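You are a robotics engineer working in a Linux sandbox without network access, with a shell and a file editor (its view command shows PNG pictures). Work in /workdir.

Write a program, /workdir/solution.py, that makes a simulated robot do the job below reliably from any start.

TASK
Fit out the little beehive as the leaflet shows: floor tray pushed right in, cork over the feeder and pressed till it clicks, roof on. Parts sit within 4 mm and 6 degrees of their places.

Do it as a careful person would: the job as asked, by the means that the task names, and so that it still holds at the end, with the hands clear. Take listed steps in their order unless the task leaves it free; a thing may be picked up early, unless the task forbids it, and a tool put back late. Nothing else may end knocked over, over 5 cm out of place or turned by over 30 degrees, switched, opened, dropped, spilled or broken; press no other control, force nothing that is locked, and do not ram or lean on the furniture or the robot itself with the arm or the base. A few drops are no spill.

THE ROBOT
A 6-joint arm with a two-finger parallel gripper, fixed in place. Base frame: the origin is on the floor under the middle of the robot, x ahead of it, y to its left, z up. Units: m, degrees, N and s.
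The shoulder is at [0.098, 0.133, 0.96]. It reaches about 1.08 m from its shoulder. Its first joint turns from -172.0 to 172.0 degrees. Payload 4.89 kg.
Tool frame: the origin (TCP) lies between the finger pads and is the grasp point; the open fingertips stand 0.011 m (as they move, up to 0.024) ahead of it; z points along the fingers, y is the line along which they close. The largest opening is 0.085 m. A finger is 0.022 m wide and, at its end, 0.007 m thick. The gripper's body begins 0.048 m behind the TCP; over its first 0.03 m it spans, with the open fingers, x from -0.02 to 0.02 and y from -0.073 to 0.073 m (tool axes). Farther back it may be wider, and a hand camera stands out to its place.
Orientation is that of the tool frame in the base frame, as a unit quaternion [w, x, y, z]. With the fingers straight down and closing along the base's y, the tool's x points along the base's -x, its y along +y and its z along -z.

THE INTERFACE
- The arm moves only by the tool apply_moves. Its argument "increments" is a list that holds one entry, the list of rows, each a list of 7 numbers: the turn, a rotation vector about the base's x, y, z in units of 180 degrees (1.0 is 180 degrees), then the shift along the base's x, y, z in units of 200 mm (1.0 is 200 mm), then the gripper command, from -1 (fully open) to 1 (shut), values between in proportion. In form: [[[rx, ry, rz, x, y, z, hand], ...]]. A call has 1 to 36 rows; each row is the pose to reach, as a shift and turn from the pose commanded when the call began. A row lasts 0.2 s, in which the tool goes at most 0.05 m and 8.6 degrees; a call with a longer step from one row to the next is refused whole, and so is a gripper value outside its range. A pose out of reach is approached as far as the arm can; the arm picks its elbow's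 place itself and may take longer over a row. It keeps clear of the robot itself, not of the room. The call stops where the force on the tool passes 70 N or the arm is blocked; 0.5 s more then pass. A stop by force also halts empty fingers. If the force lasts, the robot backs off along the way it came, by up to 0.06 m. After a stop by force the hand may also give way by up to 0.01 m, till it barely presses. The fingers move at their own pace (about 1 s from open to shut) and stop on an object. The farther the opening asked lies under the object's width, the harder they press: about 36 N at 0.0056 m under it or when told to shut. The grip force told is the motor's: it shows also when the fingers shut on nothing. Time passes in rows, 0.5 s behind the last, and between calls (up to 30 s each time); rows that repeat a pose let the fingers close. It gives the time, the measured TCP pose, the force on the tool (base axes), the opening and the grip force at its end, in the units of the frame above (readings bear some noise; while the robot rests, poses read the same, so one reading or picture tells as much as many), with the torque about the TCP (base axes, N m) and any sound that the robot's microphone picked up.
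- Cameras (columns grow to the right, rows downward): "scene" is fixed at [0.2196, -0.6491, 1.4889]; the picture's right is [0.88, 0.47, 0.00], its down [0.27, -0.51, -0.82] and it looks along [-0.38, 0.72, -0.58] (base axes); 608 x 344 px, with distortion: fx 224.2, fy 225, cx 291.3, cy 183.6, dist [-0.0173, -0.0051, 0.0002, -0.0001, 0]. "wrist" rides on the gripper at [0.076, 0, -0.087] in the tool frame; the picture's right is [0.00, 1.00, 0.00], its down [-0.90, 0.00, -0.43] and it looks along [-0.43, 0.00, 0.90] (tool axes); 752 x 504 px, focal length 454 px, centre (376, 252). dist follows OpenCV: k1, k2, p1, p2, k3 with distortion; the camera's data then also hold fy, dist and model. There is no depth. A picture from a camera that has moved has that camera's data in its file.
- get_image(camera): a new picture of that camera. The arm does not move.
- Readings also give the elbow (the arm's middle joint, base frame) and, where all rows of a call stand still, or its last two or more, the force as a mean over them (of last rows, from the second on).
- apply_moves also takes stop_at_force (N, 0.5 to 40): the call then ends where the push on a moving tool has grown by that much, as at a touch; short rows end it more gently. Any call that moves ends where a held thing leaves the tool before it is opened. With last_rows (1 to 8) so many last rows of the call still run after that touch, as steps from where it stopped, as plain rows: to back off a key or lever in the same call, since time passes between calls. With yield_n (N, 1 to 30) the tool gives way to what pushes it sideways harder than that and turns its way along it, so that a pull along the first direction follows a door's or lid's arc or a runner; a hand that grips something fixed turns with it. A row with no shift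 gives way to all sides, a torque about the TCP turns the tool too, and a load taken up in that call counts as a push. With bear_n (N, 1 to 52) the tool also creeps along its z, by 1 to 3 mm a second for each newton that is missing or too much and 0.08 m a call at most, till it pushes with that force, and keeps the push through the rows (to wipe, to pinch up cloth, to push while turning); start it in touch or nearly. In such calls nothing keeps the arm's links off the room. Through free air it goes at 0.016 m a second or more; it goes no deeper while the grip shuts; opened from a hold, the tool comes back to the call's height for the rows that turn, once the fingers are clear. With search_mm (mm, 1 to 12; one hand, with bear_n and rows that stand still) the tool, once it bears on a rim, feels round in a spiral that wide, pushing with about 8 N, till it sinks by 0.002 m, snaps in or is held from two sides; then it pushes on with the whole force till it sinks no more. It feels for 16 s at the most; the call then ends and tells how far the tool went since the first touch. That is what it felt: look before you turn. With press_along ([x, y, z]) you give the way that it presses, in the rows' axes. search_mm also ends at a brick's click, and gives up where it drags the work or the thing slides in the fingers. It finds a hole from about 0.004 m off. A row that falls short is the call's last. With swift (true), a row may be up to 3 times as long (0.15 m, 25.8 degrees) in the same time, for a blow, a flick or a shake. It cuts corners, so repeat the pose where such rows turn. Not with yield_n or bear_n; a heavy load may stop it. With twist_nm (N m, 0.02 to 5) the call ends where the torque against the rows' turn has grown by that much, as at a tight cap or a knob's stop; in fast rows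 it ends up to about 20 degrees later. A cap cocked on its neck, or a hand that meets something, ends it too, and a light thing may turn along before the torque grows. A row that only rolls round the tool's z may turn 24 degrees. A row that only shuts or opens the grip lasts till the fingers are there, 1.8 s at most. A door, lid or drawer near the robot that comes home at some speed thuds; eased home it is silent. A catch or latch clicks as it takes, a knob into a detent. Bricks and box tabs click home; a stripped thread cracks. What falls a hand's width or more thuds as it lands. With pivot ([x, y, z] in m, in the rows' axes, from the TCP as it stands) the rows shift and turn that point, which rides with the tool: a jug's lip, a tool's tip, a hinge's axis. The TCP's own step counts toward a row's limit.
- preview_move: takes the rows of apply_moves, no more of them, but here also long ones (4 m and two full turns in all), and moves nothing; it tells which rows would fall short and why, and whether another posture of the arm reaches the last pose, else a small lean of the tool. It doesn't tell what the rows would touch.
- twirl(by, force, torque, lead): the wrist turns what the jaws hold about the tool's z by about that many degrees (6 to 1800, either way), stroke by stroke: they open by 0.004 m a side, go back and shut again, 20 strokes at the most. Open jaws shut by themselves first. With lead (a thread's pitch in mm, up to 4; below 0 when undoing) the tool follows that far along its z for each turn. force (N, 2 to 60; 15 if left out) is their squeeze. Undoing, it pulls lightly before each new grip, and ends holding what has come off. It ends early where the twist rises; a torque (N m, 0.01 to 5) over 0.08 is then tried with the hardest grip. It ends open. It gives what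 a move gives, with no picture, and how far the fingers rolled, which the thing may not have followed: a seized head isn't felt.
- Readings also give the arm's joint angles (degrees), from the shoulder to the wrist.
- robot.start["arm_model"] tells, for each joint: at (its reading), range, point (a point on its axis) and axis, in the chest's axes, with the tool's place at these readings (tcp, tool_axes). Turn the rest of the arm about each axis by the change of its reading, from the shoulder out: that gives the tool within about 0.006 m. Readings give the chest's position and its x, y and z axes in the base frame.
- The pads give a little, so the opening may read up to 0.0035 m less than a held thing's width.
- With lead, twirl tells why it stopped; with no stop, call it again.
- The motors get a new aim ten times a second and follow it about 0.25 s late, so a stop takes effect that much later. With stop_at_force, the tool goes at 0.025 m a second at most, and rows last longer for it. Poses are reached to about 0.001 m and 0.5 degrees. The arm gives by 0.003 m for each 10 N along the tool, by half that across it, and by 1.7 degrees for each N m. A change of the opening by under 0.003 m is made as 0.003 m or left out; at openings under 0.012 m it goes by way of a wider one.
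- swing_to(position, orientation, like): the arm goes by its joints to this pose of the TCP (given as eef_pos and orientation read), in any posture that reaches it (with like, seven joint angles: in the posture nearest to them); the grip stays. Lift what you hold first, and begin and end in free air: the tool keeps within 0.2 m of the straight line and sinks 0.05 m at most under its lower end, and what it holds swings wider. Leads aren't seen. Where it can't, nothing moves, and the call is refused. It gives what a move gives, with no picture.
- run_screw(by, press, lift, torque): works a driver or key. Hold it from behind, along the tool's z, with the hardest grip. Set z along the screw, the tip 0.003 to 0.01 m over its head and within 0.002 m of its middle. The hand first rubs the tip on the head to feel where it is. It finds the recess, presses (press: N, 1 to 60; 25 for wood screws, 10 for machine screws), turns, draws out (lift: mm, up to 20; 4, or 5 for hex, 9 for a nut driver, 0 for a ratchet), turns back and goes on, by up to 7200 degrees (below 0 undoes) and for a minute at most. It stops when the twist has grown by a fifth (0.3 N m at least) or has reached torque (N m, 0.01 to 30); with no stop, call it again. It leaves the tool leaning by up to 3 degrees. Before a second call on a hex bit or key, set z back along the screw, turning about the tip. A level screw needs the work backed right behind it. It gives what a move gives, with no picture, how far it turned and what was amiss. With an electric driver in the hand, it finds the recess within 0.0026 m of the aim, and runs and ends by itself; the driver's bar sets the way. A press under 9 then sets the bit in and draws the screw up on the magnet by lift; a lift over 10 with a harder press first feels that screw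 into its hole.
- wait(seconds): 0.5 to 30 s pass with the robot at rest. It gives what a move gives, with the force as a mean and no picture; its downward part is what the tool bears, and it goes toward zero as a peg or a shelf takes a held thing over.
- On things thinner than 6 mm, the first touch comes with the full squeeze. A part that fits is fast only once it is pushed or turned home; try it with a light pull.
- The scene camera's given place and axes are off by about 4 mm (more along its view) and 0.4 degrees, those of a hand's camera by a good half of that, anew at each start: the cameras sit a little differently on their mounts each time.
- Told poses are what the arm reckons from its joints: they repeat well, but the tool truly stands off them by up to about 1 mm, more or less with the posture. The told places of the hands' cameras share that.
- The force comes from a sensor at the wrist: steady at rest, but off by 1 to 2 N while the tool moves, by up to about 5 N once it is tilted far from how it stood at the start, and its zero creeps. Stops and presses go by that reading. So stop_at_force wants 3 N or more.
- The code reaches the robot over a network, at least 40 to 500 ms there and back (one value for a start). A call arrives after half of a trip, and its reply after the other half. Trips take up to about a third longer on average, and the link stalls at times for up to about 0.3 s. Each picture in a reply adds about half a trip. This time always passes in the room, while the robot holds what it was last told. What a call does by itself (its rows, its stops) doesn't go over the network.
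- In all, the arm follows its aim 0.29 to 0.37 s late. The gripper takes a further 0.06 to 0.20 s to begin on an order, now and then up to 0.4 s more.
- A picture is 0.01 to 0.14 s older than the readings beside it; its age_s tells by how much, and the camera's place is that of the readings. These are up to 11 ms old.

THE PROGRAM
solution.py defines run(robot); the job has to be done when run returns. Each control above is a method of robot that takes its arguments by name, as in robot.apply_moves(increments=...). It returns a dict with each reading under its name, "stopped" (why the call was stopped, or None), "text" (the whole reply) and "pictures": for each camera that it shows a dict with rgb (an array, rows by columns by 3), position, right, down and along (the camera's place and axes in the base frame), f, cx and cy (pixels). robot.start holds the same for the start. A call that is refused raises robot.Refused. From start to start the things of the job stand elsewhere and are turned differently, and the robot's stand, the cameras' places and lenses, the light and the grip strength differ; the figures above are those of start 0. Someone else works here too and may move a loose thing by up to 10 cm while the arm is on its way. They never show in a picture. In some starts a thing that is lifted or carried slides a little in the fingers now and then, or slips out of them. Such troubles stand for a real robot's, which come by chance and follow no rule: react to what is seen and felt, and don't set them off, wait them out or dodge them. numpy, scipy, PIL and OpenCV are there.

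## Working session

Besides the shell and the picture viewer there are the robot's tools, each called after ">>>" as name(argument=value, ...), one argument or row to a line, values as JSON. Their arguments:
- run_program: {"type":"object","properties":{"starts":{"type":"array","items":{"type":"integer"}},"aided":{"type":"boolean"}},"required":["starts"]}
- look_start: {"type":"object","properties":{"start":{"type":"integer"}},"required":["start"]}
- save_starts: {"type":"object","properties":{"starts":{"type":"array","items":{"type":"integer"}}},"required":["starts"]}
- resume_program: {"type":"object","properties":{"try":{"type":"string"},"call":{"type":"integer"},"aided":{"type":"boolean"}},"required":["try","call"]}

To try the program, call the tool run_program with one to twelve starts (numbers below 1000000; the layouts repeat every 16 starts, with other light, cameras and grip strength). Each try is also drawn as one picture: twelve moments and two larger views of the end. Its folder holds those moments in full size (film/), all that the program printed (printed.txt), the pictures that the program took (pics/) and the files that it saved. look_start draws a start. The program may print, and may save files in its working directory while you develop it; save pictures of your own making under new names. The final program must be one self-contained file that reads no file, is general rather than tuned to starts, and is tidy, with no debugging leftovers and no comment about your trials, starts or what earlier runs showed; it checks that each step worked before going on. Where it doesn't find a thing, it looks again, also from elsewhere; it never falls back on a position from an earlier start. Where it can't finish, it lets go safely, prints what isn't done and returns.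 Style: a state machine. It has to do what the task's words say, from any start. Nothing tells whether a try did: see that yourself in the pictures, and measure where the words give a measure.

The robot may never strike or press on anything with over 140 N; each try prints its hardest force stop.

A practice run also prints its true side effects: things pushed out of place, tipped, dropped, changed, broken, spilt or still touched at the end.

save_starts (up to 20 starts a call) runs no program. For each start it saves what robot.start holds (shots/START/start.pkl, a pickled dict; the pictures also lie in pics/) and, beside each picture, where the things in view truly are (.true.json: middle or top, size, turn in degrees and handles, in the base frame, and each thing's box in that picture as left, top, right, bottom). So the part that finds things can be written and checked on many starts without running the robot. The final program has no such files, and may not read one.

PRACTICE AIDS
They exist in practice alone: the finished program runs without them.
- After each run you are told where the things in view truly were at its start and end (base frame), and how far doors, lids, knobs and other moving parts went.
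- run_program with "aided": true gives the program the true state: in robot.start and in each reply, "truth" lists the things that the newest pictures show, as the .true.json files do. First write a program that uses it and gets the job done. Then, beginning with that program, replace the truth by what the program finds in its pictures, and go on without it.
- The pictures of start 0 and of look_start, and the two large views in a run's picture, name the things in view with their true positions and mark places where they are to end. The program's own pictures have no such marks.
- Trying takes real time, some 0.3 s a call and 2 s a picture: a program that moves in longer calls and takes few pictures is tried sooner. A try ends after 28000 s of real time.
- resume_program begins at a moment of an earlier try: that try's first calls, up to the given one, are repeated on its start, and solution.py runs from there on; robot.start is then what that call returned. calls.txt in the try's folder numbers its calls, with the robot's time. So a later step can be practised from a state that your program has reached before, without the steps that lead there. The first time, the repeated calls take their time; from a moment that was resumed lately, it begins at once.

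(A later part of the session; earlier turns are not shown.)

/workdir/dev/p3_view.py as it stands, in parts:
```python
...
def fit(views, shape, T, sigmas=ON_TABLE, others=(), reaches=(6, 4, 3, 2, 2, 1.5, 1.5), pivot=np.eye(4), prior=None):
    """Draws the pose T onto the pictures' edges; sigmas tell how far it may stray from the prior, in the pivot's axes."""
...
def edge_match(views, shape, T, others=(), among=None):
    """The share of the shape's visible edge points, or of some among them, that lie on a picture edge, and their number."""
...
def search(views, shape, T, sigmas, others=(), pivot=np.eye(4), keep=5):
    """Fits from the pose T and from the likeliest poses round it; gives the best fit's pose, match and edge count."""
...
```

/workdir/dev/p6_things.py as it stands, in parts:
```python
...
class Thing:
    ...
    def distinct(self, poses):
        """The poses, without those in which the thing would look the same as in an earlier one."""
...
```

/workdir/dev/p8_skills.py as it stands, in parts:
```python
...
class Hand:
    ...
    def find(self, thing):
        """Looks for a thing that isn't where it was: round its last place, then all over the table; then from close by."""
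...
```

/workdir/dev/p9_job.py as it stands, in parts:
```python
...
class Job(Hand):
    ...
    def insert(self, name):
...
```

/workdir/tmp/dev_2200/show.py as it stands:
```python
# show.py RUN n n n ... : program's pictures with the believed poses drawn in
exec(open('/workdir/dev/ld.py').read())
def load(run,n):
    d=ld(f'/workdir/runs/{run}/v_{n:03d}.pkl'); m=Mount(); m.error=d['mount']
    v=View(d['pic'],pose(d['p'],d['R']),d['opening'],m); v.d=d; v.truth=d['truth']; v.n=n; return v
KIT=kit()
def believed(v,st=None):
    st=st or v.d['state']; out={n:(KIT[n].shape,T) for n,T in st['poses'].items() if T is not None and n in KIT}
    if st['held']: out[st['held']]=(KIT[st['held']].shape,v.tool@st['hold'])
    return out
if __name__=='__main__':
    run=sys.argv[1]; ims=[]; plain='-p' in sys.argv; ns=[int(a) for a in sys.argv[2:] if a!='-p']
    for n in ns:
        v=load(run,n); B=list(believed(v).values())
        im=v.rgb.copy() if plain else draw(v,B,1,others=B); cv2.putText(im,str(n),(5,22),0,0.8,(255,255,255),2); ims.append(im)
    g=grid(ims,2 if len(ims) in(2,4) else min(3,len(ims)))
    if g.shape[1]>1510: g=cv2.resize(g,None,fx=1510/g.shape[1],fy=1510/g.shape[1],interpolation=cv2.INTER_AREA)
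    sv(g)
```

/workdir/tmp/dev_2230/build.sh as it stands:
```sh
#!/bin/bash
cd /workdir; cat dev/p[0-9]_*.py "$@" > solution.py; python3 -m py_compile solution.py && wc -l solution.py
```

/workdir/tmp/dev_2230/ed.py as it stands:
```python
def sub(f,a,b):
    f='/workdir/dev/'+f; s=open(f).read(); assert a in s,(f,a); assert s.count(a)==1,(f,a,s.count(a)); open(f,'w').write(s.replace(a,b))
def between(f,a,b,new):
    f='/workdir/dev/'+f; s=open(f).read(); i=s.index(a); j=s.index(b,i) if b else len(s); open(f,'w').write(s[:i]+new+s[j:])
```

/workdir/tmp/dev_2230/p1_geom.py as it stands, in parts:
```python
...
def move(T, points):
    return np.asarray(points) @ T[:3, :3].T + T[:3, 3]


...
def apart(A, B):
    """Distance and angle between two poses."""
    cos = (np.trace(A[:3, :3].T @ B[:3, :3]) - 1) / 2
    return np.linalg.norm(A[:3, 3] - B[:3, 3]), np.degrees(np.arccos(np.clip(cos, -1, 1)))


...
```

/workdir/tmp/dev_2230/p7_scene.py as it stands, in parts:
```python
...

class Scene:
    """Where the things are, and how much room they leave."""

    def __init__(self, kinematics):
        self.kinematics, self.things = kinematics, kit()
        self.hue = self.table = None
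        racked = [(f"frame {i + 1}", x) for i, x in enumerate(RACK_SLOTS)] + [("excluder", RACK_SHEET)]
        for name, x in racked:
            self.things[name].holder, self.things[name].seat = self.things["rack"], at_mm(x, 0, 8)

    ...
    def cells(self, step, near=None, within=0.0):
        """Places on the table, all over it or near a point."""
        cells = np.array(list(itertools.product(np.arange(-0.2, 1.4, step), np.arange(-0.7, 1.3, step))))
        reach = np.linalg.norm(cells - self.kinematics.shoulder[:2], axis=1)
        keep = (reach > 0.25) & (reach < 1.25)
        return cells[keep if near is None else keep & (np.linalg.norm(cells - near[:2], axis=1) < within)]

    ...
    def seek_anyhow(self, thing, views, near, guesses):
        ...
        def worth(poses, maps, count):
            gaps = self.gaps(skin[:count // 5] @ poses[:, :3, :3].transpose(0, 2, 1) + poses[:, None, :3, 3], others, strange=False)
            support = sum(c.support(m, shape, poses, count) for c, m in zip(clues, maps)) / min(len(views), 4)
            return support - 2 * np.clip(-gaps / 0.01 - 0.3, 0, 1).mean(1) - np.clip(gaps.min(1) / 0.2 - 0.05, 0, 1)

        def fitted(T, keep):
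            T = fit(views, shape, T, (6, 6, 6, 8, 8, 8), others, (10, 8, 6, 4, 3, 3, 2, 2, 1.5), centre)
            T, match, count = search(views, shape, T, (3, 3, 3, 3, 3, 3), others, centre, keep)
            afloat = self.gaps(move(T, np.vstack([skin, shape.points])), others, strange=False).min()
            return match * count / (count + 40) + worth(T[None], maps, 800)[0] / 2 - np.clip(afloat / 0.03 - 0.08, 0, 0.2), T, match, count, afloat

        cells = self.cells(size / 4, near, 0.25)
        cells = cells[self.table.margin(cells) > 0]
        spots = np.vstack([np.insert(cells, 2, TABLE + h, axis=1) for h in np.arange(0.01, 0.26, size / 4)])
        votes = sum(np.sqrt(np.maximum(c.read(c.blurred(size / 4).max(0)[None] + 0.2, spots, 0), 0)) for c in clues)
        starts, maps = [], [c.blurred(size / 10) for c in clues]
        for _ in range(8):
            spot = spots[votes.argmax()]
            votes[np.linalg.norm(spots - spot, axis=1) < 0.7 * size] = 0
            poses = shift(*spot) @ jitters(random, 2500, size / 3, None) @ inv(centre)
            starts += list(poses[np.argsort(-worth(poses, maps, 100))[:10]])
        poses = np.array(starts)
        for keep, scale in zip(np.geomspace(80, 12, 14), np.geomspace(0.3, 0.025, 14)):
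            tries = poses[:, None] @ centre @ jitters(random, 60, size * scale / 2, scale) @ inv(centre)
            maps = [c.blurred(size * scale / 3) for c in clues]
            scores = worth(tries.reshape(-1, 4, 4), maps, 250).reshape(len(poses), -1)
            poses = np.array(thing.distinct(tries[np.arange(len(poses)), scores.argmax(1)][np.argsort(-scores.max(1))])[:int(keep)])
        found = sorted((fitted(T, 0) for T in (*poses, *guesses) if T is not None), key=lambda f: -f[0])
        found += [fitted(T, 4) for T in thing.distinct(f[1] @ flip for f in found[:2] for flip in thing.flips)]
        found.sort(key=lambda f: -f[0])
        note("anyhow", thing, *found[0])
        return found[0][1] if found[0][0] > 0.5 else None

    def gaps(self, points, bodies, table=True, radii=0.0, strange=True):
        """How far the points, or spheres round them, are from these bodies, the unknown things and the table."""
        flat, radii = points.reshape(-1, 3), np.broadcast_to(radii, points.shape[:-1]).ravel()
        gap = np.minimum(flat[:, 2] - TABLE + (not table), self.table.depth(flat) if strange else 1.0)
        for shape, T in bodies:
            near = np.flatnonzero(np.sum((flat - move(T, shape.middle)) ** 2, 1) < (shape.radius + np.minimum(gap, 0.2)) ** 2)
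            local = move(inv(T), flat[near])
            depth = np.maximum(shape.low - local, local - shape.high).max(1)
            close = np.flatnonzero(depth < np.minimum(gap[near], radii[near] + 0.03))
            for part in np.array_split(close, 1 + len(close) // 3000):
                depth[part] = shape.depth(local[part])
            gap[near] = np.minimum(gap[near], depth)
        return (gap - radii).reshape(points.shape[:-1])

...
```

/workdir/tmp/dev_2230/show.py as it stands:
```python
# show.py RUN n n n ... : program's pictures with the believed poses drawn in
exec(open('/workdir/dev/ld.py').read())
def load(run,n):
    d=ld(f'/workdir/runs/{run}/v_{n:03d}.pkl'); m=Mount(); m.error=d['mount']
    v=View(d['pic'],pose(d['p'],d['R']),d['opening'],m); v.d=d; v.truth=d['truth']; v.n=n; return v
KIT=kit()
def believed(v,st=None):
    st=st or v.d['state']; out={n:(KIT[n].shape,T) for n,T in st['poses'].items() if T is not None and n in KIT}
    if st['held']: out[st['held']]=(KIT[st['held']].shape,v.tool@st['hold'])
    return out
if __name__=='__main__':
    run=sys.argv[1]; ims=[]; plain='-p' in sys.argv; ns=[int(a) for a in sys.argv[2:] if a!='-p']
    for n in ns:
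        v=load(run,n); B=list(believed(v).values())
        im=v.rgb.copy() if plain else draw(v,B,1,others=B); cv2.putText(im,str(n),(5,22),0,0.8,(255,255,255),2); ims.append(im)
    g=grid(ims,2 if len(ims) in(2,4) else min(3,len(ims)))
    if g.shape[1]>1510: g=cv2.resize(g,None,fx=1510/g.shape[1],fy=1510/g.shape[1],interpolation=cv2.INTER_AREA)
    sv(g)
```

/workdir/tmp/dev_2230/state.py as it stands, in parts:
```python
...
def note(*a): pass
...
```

```bash
cd /workdir; python3 - <<'E'
import sys; sys.path.insert(0,'dev')
from ed import *
between('p7_scene.py','        def fitted(T, keep):','        cells = self.cells(size / 4, near, 0.25)','''        def fitted(T, keep):
            T = fit(views, shape, T, (6, 6, 6, 8, 8, 8), others, (10, 8, 6, 4, 3, 3, 2, 2, 1.5), centre)
            T, match, count = search(views, shape, T, (3, 3, 3, 3, 3, 3), others, centre, keep)
            afloat = self.gaps(move(T, np.vstack([skin, shape.points])), others, strange=False).min()
            support = worth(T[None], maps, 800)[0]
            return Find(match * count / (count + 40) + support / 2 - np.clip(afloat / 0.03 - 0.08, 0, 0.2), T, match, count, support, afloat)

        def proof(find, most):
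            match, count = edge_match(views, shape, find.pose, others, thing.telltales)
            return ((find.match - 0.1) * find.count / most + (match - 0.2) * count / (count + 30) / 2 + find.support / 3
                    - np.clip(-find.afloat / 0.03 - 0.12, 0, 0.3) - np.clip(find.afloat / 0.03 - 0.08, 0, 0.2))

''')
between('p7_scene.py','        found = sorted((fitted(T, 0)','    def gaps(','''        found = sorted((fitted(T, 0) for T in (*poses, *guesses) if T is not None), key=lambda f: -f.merit)
        found += [fitted(T, 4) for T in thing.distinct(f.pose @ flip for f in found[:2] for flip in thing.flips)]
        best = max(found, key=lambda f: f.merit)
        note("anyhow", thing, *best)
        if best.merit < 0.5:
            return None
        rivals = [f for f in found if f.merit > 0.6 * best.merit and apart(f.pose @ centre, best.pose @ centre)[0] < size / 3]
        note("proof", *max(rivals, key=lambda f: proof(f, max(r.count for r in rivals) + 1)))
        return max(rivals, key=lambda f: proof(f, max(r.count for r in rivals) + 1)).pose

''')
sub('p7_scene.py','''class Scene:
    """Where the things are''','''Find = collections.namedtuple("Find", "merit pose match count support afloat")


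class Scene:
    """Where the things are''')
E
dev/build.sh dev/dbg.py; cat dev/state.py; cat dev/lg.sh; cat dev/tl.py
```

```text
2308 solution.py
# restore(run,n): a Job with the believed state at picture n of a run (offline)
exec(open('/workdir/dev/show.py').read().split("if __name__")[0])
import time
NS=lambda r:10 if int(r[:3])>21 else 8
def note(*a): pass
class FakeRobot:
    start=ld('/workdir/shots/0/start.pkl')
def restore(r,n):
    J=Job(FakeRobot()); V=oldviews(r,J.arm.mount,range(NS(r))); J.sweep=lambda s:V if s is SURVEY else []; J.view=V[-1]
    v=load(r,n); J.arm.mount.error=v.mount.error; v.mount=J.arm.mount
    st0=load(r,NS(r)).d['state']; J.scene.hue=table_hue(V)
    for k,T in st0['poses'].items(): J.things[k].pose=T
    J.scene.table=TableMap(V,J.scene.hue,J.scene.bodies())
    st=v.d['state']
    for k,T in st['poses'].items(): J.things[k].pose=T
    J.held=J.things[st['held']] if st['held'] else None; J.hold=st['hold']; J.arm.aim=J.arm.tool=v.tool; J.arm.opening=v.opening; J.view=v
    return J
#!/bin/bash
# lg.sh RUNPATTERN FROM [TO] : log excerpt
for R in /workdir/runs/$1*; do echo "== $(basename $R)"; sed -n "/${2:-STATE}/,${3:+/$3/}${3:+p}$([ -z "$3" ] && echo '$p')" $R/log.txt | grep -v "settle\|refit hive\|near 0.[5-9]\|grasp " | cut -c1-150; done
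# tl.py RUN NAME [FROM TO]: changes of a thing's true pose over the pictures
import sys,glob,pickle,numpy as np
prev=None; a,b=(map(int,sys.argv[3:5]) if len(sys.argv)>3 else (0,999))
for f in sorted(glob.glob(f'/workdir/runs/{sys.argv[1]}/v_*.pkl')):
    n=int(f[-7:-4])
    if not a<=n<=b: continue
    d=pickle.load(open(f,'rb')); ts=[t for t in d['truth'] or [] if sys.argv[2] in t['name']]
    prev=prev or []
    for t in ts:
        k=np.r_[np.array(t['centre'])*1000,t.get('yaw',0),t.get('tilt',0)]
        if not any(np.abs(k-p).max()<2.5 for p in prev[-8:]): print(n,t['name'],k.astype(int),'held' if d['state'] and d['state']['held'] else ''); prev.append(k)
```

>>> run_program(
  starts=[8,9,0,3],
  aided=true,
)

```text
start 8: the program ran to its end; ended at 755 s after 360 calls; force stops 0; side effects: none; picture: runs/030_start8/film.png
truly, at the start (base frame, m): hive body middle [0.512, 0.167, 0.813], turned -130.0 degrees; floor tray middle [0.335, 0.322, 0.754], turned 163.0 degrees; entrance gate middle [0.821, -0.231, 0.751], turned -64.0 degrees; queen excluder middle [0.702, -0.132, 0.803], turned -54.0 degrees; feeder middle [0.214, 0.47, 0.792], turned -51.0 degrees; comb frame middle [0.602, 0.006, 0.798], turned -54.0 degrees; comb frame middle [0.627, -0.028, 0.798], turned -54.0 degrees; comb frame middle [0.651, -0.062, 0.798], turned -54.0 degrees; comb frame middle [0.676, -0.096, 0.798], turned -54.0 degrees; crown board middle [0.481, 0.465, 0.751], turned -40.0 degrees; hive roof middle [0.839, 0.063, 0.778], turned -43.0 degrees; cork middle [0.723, -0.222, 0.75], turned 133.0 degrees
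truly, at the end (base frame, m): hive body middle [0.571, 0.195, 0.813], turned 66.0 degrees; floor tray middle [0.547, 0.18, 0.762], turned 66.0 degrees; entrance gate middle [0.611, 0.119, 0.802], turned 66.0 degrees; hive roof middle [0.558, 0.201, 0.908], turned -115.0 degrees; frame holder middle [0.652, -0.063, 0.754], turned -54.0 degrees
The hive is fitted out.

start 9: the program ran to its end; ended at 682 s after 255 calls; force stops 0; side effects: none; picture: runs/030_start9/film.png
truly, at the start (base frame, m): hive body middle [0.673, 0.188, 0.813], turned 74.0 degrees; floor tray middle [0.4, 0.324, 0.754], turned -79.0 degrees; entrance gate middle [1.047, -0.279, 0.745], turned 134.0 degrees; queen excluder middle [0.838, -0.134, 0.803], turned -42.0 degrees; feeder middle [0.392, 0.581, 0.792], turned -102.0 degrees; comb frame middle [0.71, -0.021, 0.798], turned -42.0 degrees; comb frame middle [0.742, -0.049, 0.798], turned -42.0 degrees; comb frame middle [0.773, -0.077, 0.798], turned -42.0 degrees; comb frame middle [0.805, -0.105, 0.798], turned -42.0 degrees; crown board middle [0.63, 0.507, 0.751], turned 52.0 degrees; hive roof middle [0.951, 0.01, 0.778], turned -41.0 degrees; cork middle [0.77, -0.224, 0.75], turned -168.0 degrees
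truly, at the end (base frame, m): hive body middle [0.673, 0.188, 0.813], turned 74.0 degrees; floor tray middle [0.652, 0.169, 0.762], turned 74.0 degrees; queen excluder middle [0.83, -0.138, 0.803], turned -42.0 degrees; feeder middle [0.392, 0.581, 0.792], turned -102.0 degrees; comb frame middle [0.712, -0.022, 0.798], turned -42.0 degrees; comb frame middle [0.743, -0.05, 0.798], turned -42.0 degrees; comb frame middle [0.774, -0.078, 0.798], turned -42.0 degrees; comb frame middle [0.806, -0.106, 0.798], turned -42.0 degrees; crown board middle [0.63, 0.507, 0.751], turned 52.0 degrees; hive roof middle [0.951, 0.01, 0.778], turned -41.0 degrees; cork middle [0.77, -0.224, 0.75], turned -168.0 degrees; leaflet middle [0.939, 0.374, 0.873], turned -45.0 degrees
While trying to put the excluder in: the excluder doesn't go in.
While trying to put the excluder in: the excluder can't be taken.
While trying to put the excluder in: the excluder can't be taken.
While trying to put the excluder in: the excluder can't be taken.
While trying to put the excluder in: the excluder can't be taken.
While trying to put the excluder in: the excluder can't be taken.
While trying to put the excluder in: the excluder can't be taken.
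While trying to put the excluder in: the excluder can't be taken.
Not done: put the excluder in; put the feeder in; put the frame 1 in; put the frame 2 in; put the frame 3 in; put the frame 4 in; put the crown board in; put the cork in; press the cork till it clicks; put the roof on; check the hive.

start 0: the program ran to its end; ended at 930 s after 377 calls; force stops 0; side effects: none; picture: runs/030_start0/film.png
truly, at the start (base frame, m): hive body middle [0.678, 0.342, 0.813], turned -145.0 degrees; floor tray middle [0.457, 0.458, 0.754], turned -175.0 degrees; entrance gate middle [1.038, 0.057, 0.745], turned 47.0 degrees; queen excluder middle [0.81, 0.032, 0.803], turned -45.0 degrees; feeder middle [0.298, 0.607, 0.792], turned 149.0 degrees; comb frame middle [0.689, 0.152, 0.798], turned -45.0 degrees; comb frame middle [0.719, 0.122, 0.798], turned -45.0 degrees; comb frame middle [0.749, 0.093, 0.798], turned -45.0 degrees; comb frame middle [0.779, 0.063, 0.798], turned -45.0 degrees; crown board middle [0.528, 0.697, 0.751], turned 134.0 degrees; hive roof middle [0.908, 0.194, 0.778], turned 137.0 degrees; cork middle [0.852, -0.119, 0.75], turned 36.0 degrees; frame holder middle [0.75, 0.092, 0.754], turned -45.0 degrees; gate holder middle [0.887, -0.003, 0.753], turned 45.0 degrees
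truly, at the end (base frame, m): hive body middle [0.694, 0.376, 0.813], turned 65.0 degrees; floor tray middle [0.669, 0.361, 0.762], turned 65.0 degrees; entrance gate middle [0.732, 0.299, 0.802], turned 65.0 degrees; hive roof middle [0.679, 0.382, 0.908], turned 65.0 degrees; frame holder middle [0.75, 0.092, 0.754], turned -45.0 degrees
While trying to put the gate in: there is no free way.
While trying to put the feeder in: the fingers missed the feeder.
The hive is fitted out.

start 3: the program ran to its end; ended at 783 s after 332 calls; force stops 0; side effects: none; picture: runs/030_start3/film.png
truly, at the start (base frame, m): hive body middle [0.673, 0.097, 0.813], turned -48.0 degrees; floor tray middle [0.445, 0.264, 0.754], turned 74.0 degrees; entrance gate middle [0.984, -0.328, 0.745], turned -30.0 degrees; queen excluder middle [0.865, -0.196, 0.803], turned -47.0 degrees; feeder middle [0.429, 0.542, 0.792], turned -99.0 degrees; comb frame middle [0.749, -0.071, 0.798], turned -47.0 degrees; comb frame middle [0.778, -0.102, 0.798], turned -47.0 degrees; comb frame middle [0.806, -0.133, 0.798], turned -47.0 degrees; comb frame middle [0.835, -0.164, 0.798], turned -47.0 degrees; crown board middle [0.588, 0.409, 0.751], turned -49.0 degrees; hive roof middle [1.046, -0.008, 0.778], turned 45.0 degrees; cork middle [0.871, -0.299, 0.75], turned 108.0 degrees; frame holder middle [0.807, -0.133, 0.754], turned -47.0 degrees
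truly, at the end (base frame, m): hive body middle [0.674, 0.097, 0.813], turned -48.0 degrees; entrance gate middle [0.589, 0.091, 0.802], turned -47.0 degrees; hive roof middle [0.686, 0.106, 0.908], turned 133.0 degrees; leaflet middle [0.949, 0.364, 0.873], turned -56.0 degrees
While trying to put the frame 4 in: the frame 4 slipped out of the fingers.
The hive is fitted out.
```

```bash
cd /workdir; dev/lg.sh 030_start9 "STATE put the excluder" | head -60; python3 dev/tl.py 030_start9 excluder
```

```text
== 030_start9
#128 v42 t354 STATE put the excluder in
#131 v43 t361 refit rack [-1.4 -0.2 0.6|0.0 0.3 -0.1] 0.6517 107
#131 v43 t361 refit excluder [2.3 0.2 -0.9|-0.0 -0.0 0.2] 0.7831 222
#135 v44 t368 grip excluder 0.0041 41 [-1.37  0.64  0.49]
#135 v44 t368 draw out [0.0 0.0 40.0|0.0 0.0 0.0]
#137 v45 t371 hold excluder 0.4404 169 [-0.4 0.4 -0.6|0.1 0.2 -0.5]
#137 v45 t371 slid excluder 0.9203 169 [-0.4 0.8 -0.7|-0.7 0.2 0.1]
#137 v45 t371 sight 253.6
#139 v46 t379 hold excluder 0.5643 171 [-0.3 0.3 -0.3|-0.0 -0.1 -0.2]
#139 v46 t379 slid excluder 0.7381 169 [-2.2 0.4 4.6|-0.9 -5.0 -0.1]
#141 v46 t385 lowered excluder [0.1 -0.5 109.6|0.0 -0.2 0.1]
#142 v46 t387 sight 253.9
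#144 v47 t389 hold excluder 0.7162 145 [0.2 -0.2 0.2|0.1 0.1 0.1]
#147 v47 t396 lowered excluder [0.1 -0.7 109.3|-0.2 0.0 0.1]
#148 v47 t398 sight 253.9
#150 v48 t400 hold excluder 0.7486 142 [0.1 -0.1 0.1|-0.0 0.1 0.1]
#161 v48 t419 lowered excluder [0.3 -0.2 109.2|-0.3 0.2 0.1]
#162 v48 t421 sight 252.9
#164 v49 t423 hold excluder 0.7127 143 [-0.2 -0.3 0.0|-0.0 0.0 0.2]
#168 v49 t432 lowered excluder [0.1 -1.9 109.4|-0.1 -0.1 -0.1]
#169 v49 t434 TROUBLE the excluder doesn't go in
#187 v49 t473 STATE put the excluder in
#196 v53 t492 refit roof [0.0 1.2 -0.8|-0.0 0.0 -0.2] 0.7116 906
#196 v53 t492 refit rack [1.7 -0.6 0.2|-0.0 -0.0 0.0] 0.5439 611
#196 v53 t492 refit gate holder [1.1 -0.8 0.6|-0.1 -0.1 -0.4] 0.633 477
#196 v53 t492 refit cork [-0.5 -0.0 0.4|0.0 0.0 -0.5] 0.6177 184
#196 v53 t492 anyhow excluder 0.4278 [511.9 -64.3 738.2|-42.0 6.4 -163.6] 0.5398 167 -0.01544 -0.009198
#216 v63 t535 refit roof [0.0 -0.4 -0.0|0.0 -0.0 0.1] 0.7972 764
#216 v63 t535 refit crown board [-0.9 0.1 -0.2|-0.0 -0.0 -0.1] 0.6899 864
#216 v63 t535 refit rack [0.1 0.3 -0.1|0.0 0.0 -0.0] 0.5997 443
#216 v63 t535 refit gate holder [-0.5 -0.2 -0.2|-0.0 -0.0 0.1] 0.6001 335
#216 v63 t535 refit cork [-0.3 0.8 0.1|-0.0 -0.0 0.8] 0.5982 91
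#216 v63 t535 anyhow excluder 0.7967 [743.0 463.1 792.2|-57.6 95.3 -117.3] 0.4458 900 0.7397 -0.0007286
#216 v63 t535 proof 0.7967 [743.0 463.1 792.2|-57.6 95.3 -117.3] 0.4458 900 0.7397 -0.0007286
#220 v65 t573 refit roof [0.0 0.4 0.0|-0.0 0.0 -0.1] 0.7082 916
#220 v65 t573 refit rack [-0.0 -0.4 0.0|-0.0 -0.0 0.0] 0.5555 649
#220 v65 t573 refit gate holder [0.5 0.2 0.2|0.0 0.0 -0.1] 0.6318 484
#220 v65 t573 refit cork [0.3 -0.8 -0.1|0.0 0.0 -0.5] 0.6261 184
#220 v65 t573 anyhow excluder 0.6143 [847.8 333.9 741.1|-29.3 -18.6 -136.5] 0.3339 844 0.591 -0.004931
#220 v65 t573 proof 0.6143 [847.8 333.9 741.1|-29.3 -18.6 -136.5] 0.3339 844 0.591 -0.004931
#220 v65 t573 found excluder [847.8 333.9 741.1|-29.3 -18.6 -136.5]
#224 v67 t599 TROUBLE the excluder can't be taken
#225 v67 t605 STATE put the excluder in
#229 v69 t612 TROUBLE the excluder can't be taken
#230 v69 t617 STATE put the excluder in
#234 v71 t624 TROUBLE the excluder can't be taken
#235 v71 t630 STATE put the excluder in
#239 v73 t637 TROUBLE the excluder can't be taken
#240 v73 t642 STATE put the excluder in
#244 v75 t650 TROUBLE the excluder can't be taken
#245 v75 t655 STATE put the excluder in
#249 v77 t662 TROUBLE the excluder can't be taken
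#250 v77 t668 STATE put the excluder in
#254 v79 t675 TROUBLE the excluder can't be taken
0 queen excluder [ 838 -134  803  -42    2] 
45 queen excluder [ 839 -136  843  -42    0] held
46 queen excluder [714 223 954  75   0] held
47 queen excluder [720 223 960  74   5] held
50 queen excluder [ 830 -138  803  -42    4] 
```

```bash
cd /workdir; dev/lg.sh 030_start0 "STATE put the gate" "STATE put the frame 1"
```

```text
== 030_start0
#69 v22 t171 STATE put the gate in
#69 v22 t171 TROUBLE there is no free way
#70 v22 t184 STATE put the gate in
#77 v25 t205 refit gate [0.1 -0.8 -2.7|0.1 -0.2 2.2] 0.8278 160
#82 v26 t215 grip gate 0.0632 35.5 [-0.09  0.14  1.34]
#82 v26 t215 draw out [8.2 0.0 30.7|0.0 0.0 0.0]
#84 v27 t217 hold gate 0.8575 106 [-0.0 -0.0 -0.5|-0.1 -0.1 0.1]
#84 v27 t217 lay gate [599.0 167.1 743.6|23.3 -87.0 -126.6] [599.0 167.1 742.8|23.0 -85.8 -127.3]
#93 v29 t245 refit gate [-0.8 -1.3 1.8|-1.4 1.2 0.7] 0.5491 388
#96 v30 t251 refit gate [0.4 -1.0 -0.9|0.2 -0.4 -0.1] 0.83 167
#100 v31 t259 grip gate 0.0601 35.1 [-0.17 -0.01  0.64]
#100 v31 t259 draw out [0.0 0.0 25.0|0.0 0.0 0.0]
#102 v32 t261 hold gate 0.7833 134 [-0.3 -1.0 -0.1|-0.1 -0.3 0.1]
#102 v32 t261 slid gate 0.903 136 [-1.2 -1.0 0.1|-0.1 -0.0 0.0]
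#102 v32 t261 lay gate [428.4 332.2 740.0|-8.4 31.3 -147.1] [431.4 327.0 740.0|-29.6 110.4 -110.4]
#110 v34 t285 refit gate [-0.3 -1.8 -9.9|0.5 0.1 -1.7] 0.3841 390
#118 v38 t303 anyhow gate 1.176 [422.7 342.5 741.6|-28.9 110.0 -109.7] 0.58 698 1.254 0.001117
#118 v38 t303 proof 1.176 [422.7 342.5 741.6|-28.9 110.0 -109.7] 0.58 698 1.254 0.001117
#124 v41 t331 anyhow gate 1.629 [423.2 342.3 741.2|-30.3 110.4 -110.5] 0.5663 1277 2.159 0.000875
#124 v41 t331 proof 1.629 [423.2 342.3 741.2|-30.3 110.4 -110.5] 0.5663 1277 2.159 0.000875
#124 v41 t331 found gate [423.2 342.3 741.2|-30.3 110.4 -110.5]
#127 v42 t364 refit gate [0.6 2.4 0.8|0.9 -0.1 0.2] 0.8039 189
#131 v43 t371 grip gate 0.0101 35.5 [ 0.77 -1.91 -0.44]
#131 v43 t371 draw out [0.0 0.0 25.0|0.0 0.0 0.0]
#133 v44 t373 hold gate 0.8511 110 [-0.2 -0.3 0.3|0.2 -0.0 0.5]
#133 v44 t373 sight 117.7
#136 v45 t385 hold gate 0.7872 110 [-0.5 -0.3 -0.4|0.0 -0.1 0.3]
#136 v45 t385 slid gate 0.8641 110 [-1.2 -0.5 -0.5|-0.1 0.4 0.1]
#139 v45 t393 lowered gate [-0.1 0.1 0.8|0.1 -0.2 -0.2]
#142 v46 t397 refit gate [-0.1 -0.1 -0.3|0.2 -0.1 0.1] 0.751 139
#142 v46 t397 sits gate True [-0.1 -0.1 -0.3|0.2 -0.1 0.1]
#142 v46 t397 STATE put the excluder in
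#145 v47 t404 refit rack [-1.0 0.7 0.4|-0.2 0.0 -0.2] 0.6573 102
#145 v47 t404 refit excluder [3.8 -0.0 -0.7|-0.0 -0.8 0.2] 0.7545 218
#149 v48 t412 grip excluder 0.0043 32.3 [-1.37  0.6   0.47]
#149 v48 t412 draw out [-12.6 12.6 35.8|0.0 0.0 0.0]
#151 v49 t415 hold excluder 0.4435 172 [0.3 -0.3 -0.1|0.7 0.3 -0.4]
#151 v49 t415 slid excluder 0.9036 169 [0.3 1.6 -0.2|-0.3 0.3 0.3]
#151 v49 t415 slid excluder 0.9391 170 [0.1 1.6 0.2|-0.4 -0.0 0.2]
#151 v49 t415 sight 250.6
#153 v50 t422 hold excluder 0.7705 168 [-0.3 -0.6 -0.3|0.0 -0.1 -0.1]
#156 v50 t436 lowered excluder [-0.4 -0.9 -0.3|-0.1 0.1 -0.0]
#159 v51 t440 refit excluder [0.1 -0.1 -1.2|-0.1 -0.1 -0.1] 0.9292 134
#159 v51 t440 sits excluder True [0.1 -0.1 -1.2|-0.1 -0.1 -0.1]
#159 v51 t440 STATE put the feeder in
#162 v52 t446 refit feeder [1.8 1.4 -0.3|0.0 0.0 -0.1] 0.7361 248
#164 v53 t449 near 0.02579 225
#165 v53 t451 TROUBLE the fingers missed the feeder
#166 v53 t455 STATE put the feeder in
#173 v56 t467 refit crown board [-0.3 0.9 -0.2|-0.0 -0.0 0.2] 0.5987 551
#173 v56 t467 anyhow feeder 0.9523 [317.2 629.2 788.6|-88.0 23.4 -23.0] 0.6566 457 0.6971 -0.006531
#173 v56 t467 proof 0.8484 [343.8 672.8 739.6|-1.1 0.8 149.9] 0.5823 759 0.5905 -0.001192
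#179 v59 t489 refit crown board [0.5 0.5 0.5|-0.0 -0.0 0.1] 0.5985 878
#179 v59 t489 anyhow feeder 0.9911 [316.3 629.0 790.5|-88.5 23.6 -23.0] 0.4904 941 1.041 -0.005442
#179 v59 t489 proof 0.9181 [341.5 674.3 740.9|0.1 0.1 -29.5] 0.5185 1525 0.8256 0.0007725
#179 v59 t489 found feeder [341.5 674.3 740.9|0.1 0.1 -29.5]
#186 v62 t522 refit feeder [-1.1 0.2 -1.2|-0.1 -0.1 -0.1] 0.7373 252
#190 v63 t530 grip feeder 0.0082 35.6 [-0.29 -0.05  0.72]
#190 v63 t530 draw out [0.0 0.0 25.0|0.0 0.0 0.0]
#192 v64 t532 hold feeder 0.5836 169 [0.3 0.0 0.2|0.3 -0.2 -0.0]
#192 v64 t532 slid feeder 0.7189 171 [0.5 -0.1 0.1|-0.1 -0.7 -0.1]
#192 v64 t532 sight 14
#194 v65 t540 hold feeder 0.7363 171 [0.2 0.1 -0.1|0.0 0.1 -0.0]
#196 v66 t545 hold feeder 0.7358 173 [0.4 0.3 0.1|0.1 0.1 0.0]
#200 v66 t560 lowered feeder [-0.2 0.1 -0.3|-0.2 -0.1 0.2]
#203 v67 t564 refit feeder [1.4 0.6 -0.1|0.4 -0.7 0.0] 0.669 224
#203 v67 t564 sits feeder True [1.4 0.6 -0.1|0.4 -0.7 0.0]
#203 v67 t564 STATE put the frame 1 in
```

```bash
cd /workdir; python3 dev/show.py 030_start9 45 46 47 -p; cp tmp/o.png tmp/o1.png; python3 dev/show.py 030_start9 45 46 47; sed -n 1,167p dev/p3_view.py
```

```text
# ---------------------------------------------------------------- pictures and edge fitting

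class Mount:
    """How the hand camera truly sits, as a correction to its told place, and how firmly that is known."""

    def __init__(self):
        self.error = np.zeros(6)
        self.firmness = np.diag(1 / spread((3, 3, 3, 0.25, 0.25, 0.25)) ** 2)


class View:
    """A picture of the hand camera."""

    def __init__(self, picture, tool, opening, mount):
        self.rgb, self.tool, self.opening, self.mount = picture["rgb"], tool, opening, mount
        axes = np.array([picture["right"], picture["down"], picture["along"]], float).T
        u, _, vt = np.linalg.svd(axes)
        self.told = pose(picture["position"], u @ vt)
        self.f = np.array([picture["f"], picture.get("fy", picture["f"])])
        self.centre = np.array([picture["cx"], picture["cy"]]) - 0.5
        self.dist = np.array(picture.get("dist", np.zeros(5)), float)
        self.size = np.array(self.rgb.shape[1::-1])
        self.smooth = cv2.GaussianBlur(np.sqrt(self.rgb.astype(np.float32) + 8) * 16, (0, 0), 0.7)
        self.hand, self.shades = self._hand_mask(), {}

    @property
    def camera(self):
        return self.told @ twist(self.mount.error)

    def slopes(self):
        """The blurred picture's gradients: rows, columns, colours, (right, down)."""
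        return np.stack(np.gradient(cv2.GaussianBlur(self.smooth, (0, 0), 2.0), axis=(1, 0)), -1)

    def seen_from(self, tool):
        """The same camera with the tool at another pose, to tell what would be in sight from there."""
        view = copy.copy(self)
        view.told, view.tool = tool @ inv(self.tool) @ self.told, tool
        return view

    def _hand_mask(self):
        mask = np.zeros(self.rgb.shape[:2], np.uint8)
        for corners in finger_outlines(self.opening):
            uv = self.project(move(self.tool, corners))[0]
            cv2.fillConvexPoly(mask, cv2.convexHull(uv.astype(np.int32)), 1)
        return cv2.dilate(mask, np.ones((9, 9), np.uint8)) > 0

    def project(self, points, border=3):
        """Pixels of points in the base frame, and whether they lie in the picture."""
        q = move(inv(self.camera), points)
        xy = q[..., :2] / np.maximum(q[..., 2:], 0.005)
        ahead = q[..., 2] > 0.02
        if self.dist.any():
            k1, k2, p1, p2, k3 = self.dist
            x, y = xy[..., 0], xy[..., 1]
            r = np.minimum(x * x + y * y, 2.0)
            xy = xy * (1 + r * (k1 + r * (k2 + r * k3)))[..., None] + np.stack(
                [2 * p1 * x * y + p2 * (r + 2 * x * x), p1 * (r + 2 * y * y) + 2 * p2 * x * y], -1)
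        uv = xy * self.f + self.centre
        return uv, ahead & (uv > border).all(-1) & (uv < self.size - 1 - border).all(-1)

    def pixels(self, points):
        """Rows and columns of points, and whether the camera can see them past the fingers."""
        uv, inside = self.project(points)
        col = np.clip(uv[..., 0] + 0.5, 0, self.size[0] - 1).astype(int)
        row = np.clip(uv[..., 1] + 0.5, 0, self.size[1] - 1).astype(int)
        return row, col, inside & ~self.hand[row, col]

    def rays(self, step):
        """Directions, in the base frame, through the middles of squares of so many pixels; of depth one."""
        uv = np.stack(np.meshgrid(*(np.arange(n // step) * step + (step - 1) / 2 for n in self.size)), -1)
        K = np.array([[self.f[0], 0, self.centre[0]], [0, self.f[1], self.centre[1]], [0, 0, 1]])
        xy = cv2.undistortPoints(uv.reshape(-1, 1, 2), K, self.dist).reshape(uv.shape)
        return np.insert(xy, 2, 1, axis=2) @ self.camera[:3, :3].T

    def unhidden(self, points, things):
        clear = np.ones(len(points), bool)
        for shape, T in things:
            back = inv(T)
            clear &= ~shape.hides(move(back, points), move(back, self.camera[:3, 3]))
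        return clear

    def visible(self, shape, T, others=(), past_hand=False):
        """Indices of the shape's edge points that show in this picture."""
        sight = move(inv(T), self.camera[:3, 3]) - shape.points
        distance = np.linalg.norm(sight, axis=1)
        sight /= distance[:, None]
        a, b = np.sum(sight * shape.left, 1), np.sum(sight * shape.right, 1)
        narrower = np.minimum(a * shape.widths[:, 0], b * shape.widths[:, 1]) * self.f[0] / distance
        points = move(T, shape.points)
        seen = self.project(points)[1] if past_hand else self.pixels(points)[2]
        seen &= (a * b < 0) | shape.sharp & (np.minimum(a, b) > 0.05) & (narrower > 2.5)
        k = np.flatnonzero(seen & (np.abs(np.sum(sight * shape.tangents, 1)) < 0.999))
        lifted = move(T, shape.points[k] + 0.2 * MM * (shape.left[k] + shape.right[k]))
        return k[self.unhidden(lifted, [(shape, T), *others])]

    def edge_hits(self, shape, T, k, reach):
        """For edge points: their pixels, normals, the offsets to the likeliest picture edge, and the trust in it.

        An edge is trusted as far as one of its sides is plain.
        """
        uv = self.project(move(T, shape.points[k]))[0]
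        along = self.project(move(T, shape.points[k] + 0.2 * MM * shape.tangents[k]))[0] - uv
        along /= np.linalg.norm(along, axis=1, keepdims=True) + 1e-9
        normal = np.stack([-along[:, 1], along[:, 0]], 1)
        steps = np.arange(-np.ceil(reach) - 6, np.ceil(reach) + 6.1, 0.5)
        spots = uv[:, None] + steps[None, :, None] * normal[:, None]
        profile = 0
        for side in (-2, -1, 0, 1, 2):
            at = (spots + side * along[:, None]).astype(np.float32)
            profile = profile + cv2.remap(self.smooth, at[..., 0], at[..., 1], cv2.INTER_LINEAR) / 5
        slope = np.linalg.norm(profile[:, 2:] - profile[:, :-2], axis=2)
        before, peak, after = slope[:, 10:-12], slope[:, 11:-11], slope[:, 12:-10]
        offsets = steps[12:-12] + 0.25 * (before - after) / np.minimum(before - 2 * peak + after, -1e-6)
        busy = cv2.blur(slope, (7, 1))
        plain = 1 / (1 + (np.minimum(busy[:, 3:-19], busy[:, 19:-3]) / 7) ** 2)
        is_peak = (peak >= before) & (peak > after) & (peak > 3.5)
        merit = np.where(is_peak, np.sqrt(np.minimum(peak, 40)) * plain * np.exp(-(offsets / reach) ** 2), 0)
        best = np.arange(len(k)), merit.argmax(1)
        return uv, normal, offsets[best], (merit[best] > 0.5) * plain[best]

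    def equations(self, shape, T, k, reach):
        """Weighted least-squares rows that draw the edges onto the picture's: by the thing's twist, by the mount's."""
        _, normal, offset, trust = self.edge_hits(shape, T, k, reach)
        p = shape.points[k]
        to_camera = inv(self.camera) @ T
        q = move(to_camera, p)
        n = normal * self.f / q[:, 2:]
        pull = np.c_[n, -np.sum(n * q[:, :2], 1) / q[:, 2]]
        local = pull @ to_camera[:3, :3]
        weight = np.sqrt(trust / (1 + (offset / (0.25 * reach)) ** 2))
        by_thing = np.c_[local, np.cross(p, local)] * weight[:, None]
        by_mount = -np.c_[pull, np.cross(q, pull)] * weight[:, None]
        return by_thing, by_mount, offset * weight


ON_TABLE = (50, 50, 0.02, 0.01, 0.01, 30)
FREE = (20, 20, 20, 20, 20, 20)


def spread(sigmas):
    """A pose's uncertainty, from mm and degrees to m and radians."""
    return np.array(sigmas, float) * np.r_[[MM] * 3, [np.pi / 180] * 3]


def fit(views, shape, T, sigmas=ON_TABLE, others=(), reaches=(6, 4, 3, 2, 2, 1.5, 1.5), pivot=np.eye(4), prior=None):
    """Draws the pose T onto the pictures' edges; sigmas tell how far it may stray from the prior, in the pivot's axes."""
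    carry = np.kron(np.eye(2), pivot[:3, :3])
    carry[:3, 3:] = np.cross(pivot[:3, 3], np.eye(3)).T @ pivot[:3, :3]
    prior = T if prior is None else prior
    stiff = np.diag(1 / spread(sigmas) ** 2)
    for i, reach in enumerate(reaches):
        if i % 3 == 0:
            seen = [(v, k) for v in views for k in [v.visible(shape, T, others)] if len(k)]
        off = inv(prior @ pivot) @ T @ pivot
        H, g = stiff.copy(), -stiff @ np.r_[off[:3, 3], rotvec(off)]
        for view, k in seen:
            J, _, r = view.equations(shape, T, k, reach)
            J = J @ carry
            H += J.T @ J
            g += J.T @ r
        T = T @ pivot @ twist(np.linalg.solve(H, g)) @ inv(pivot)
    return twist(np.r_[T[:3, 3], rotvec(T)])
```

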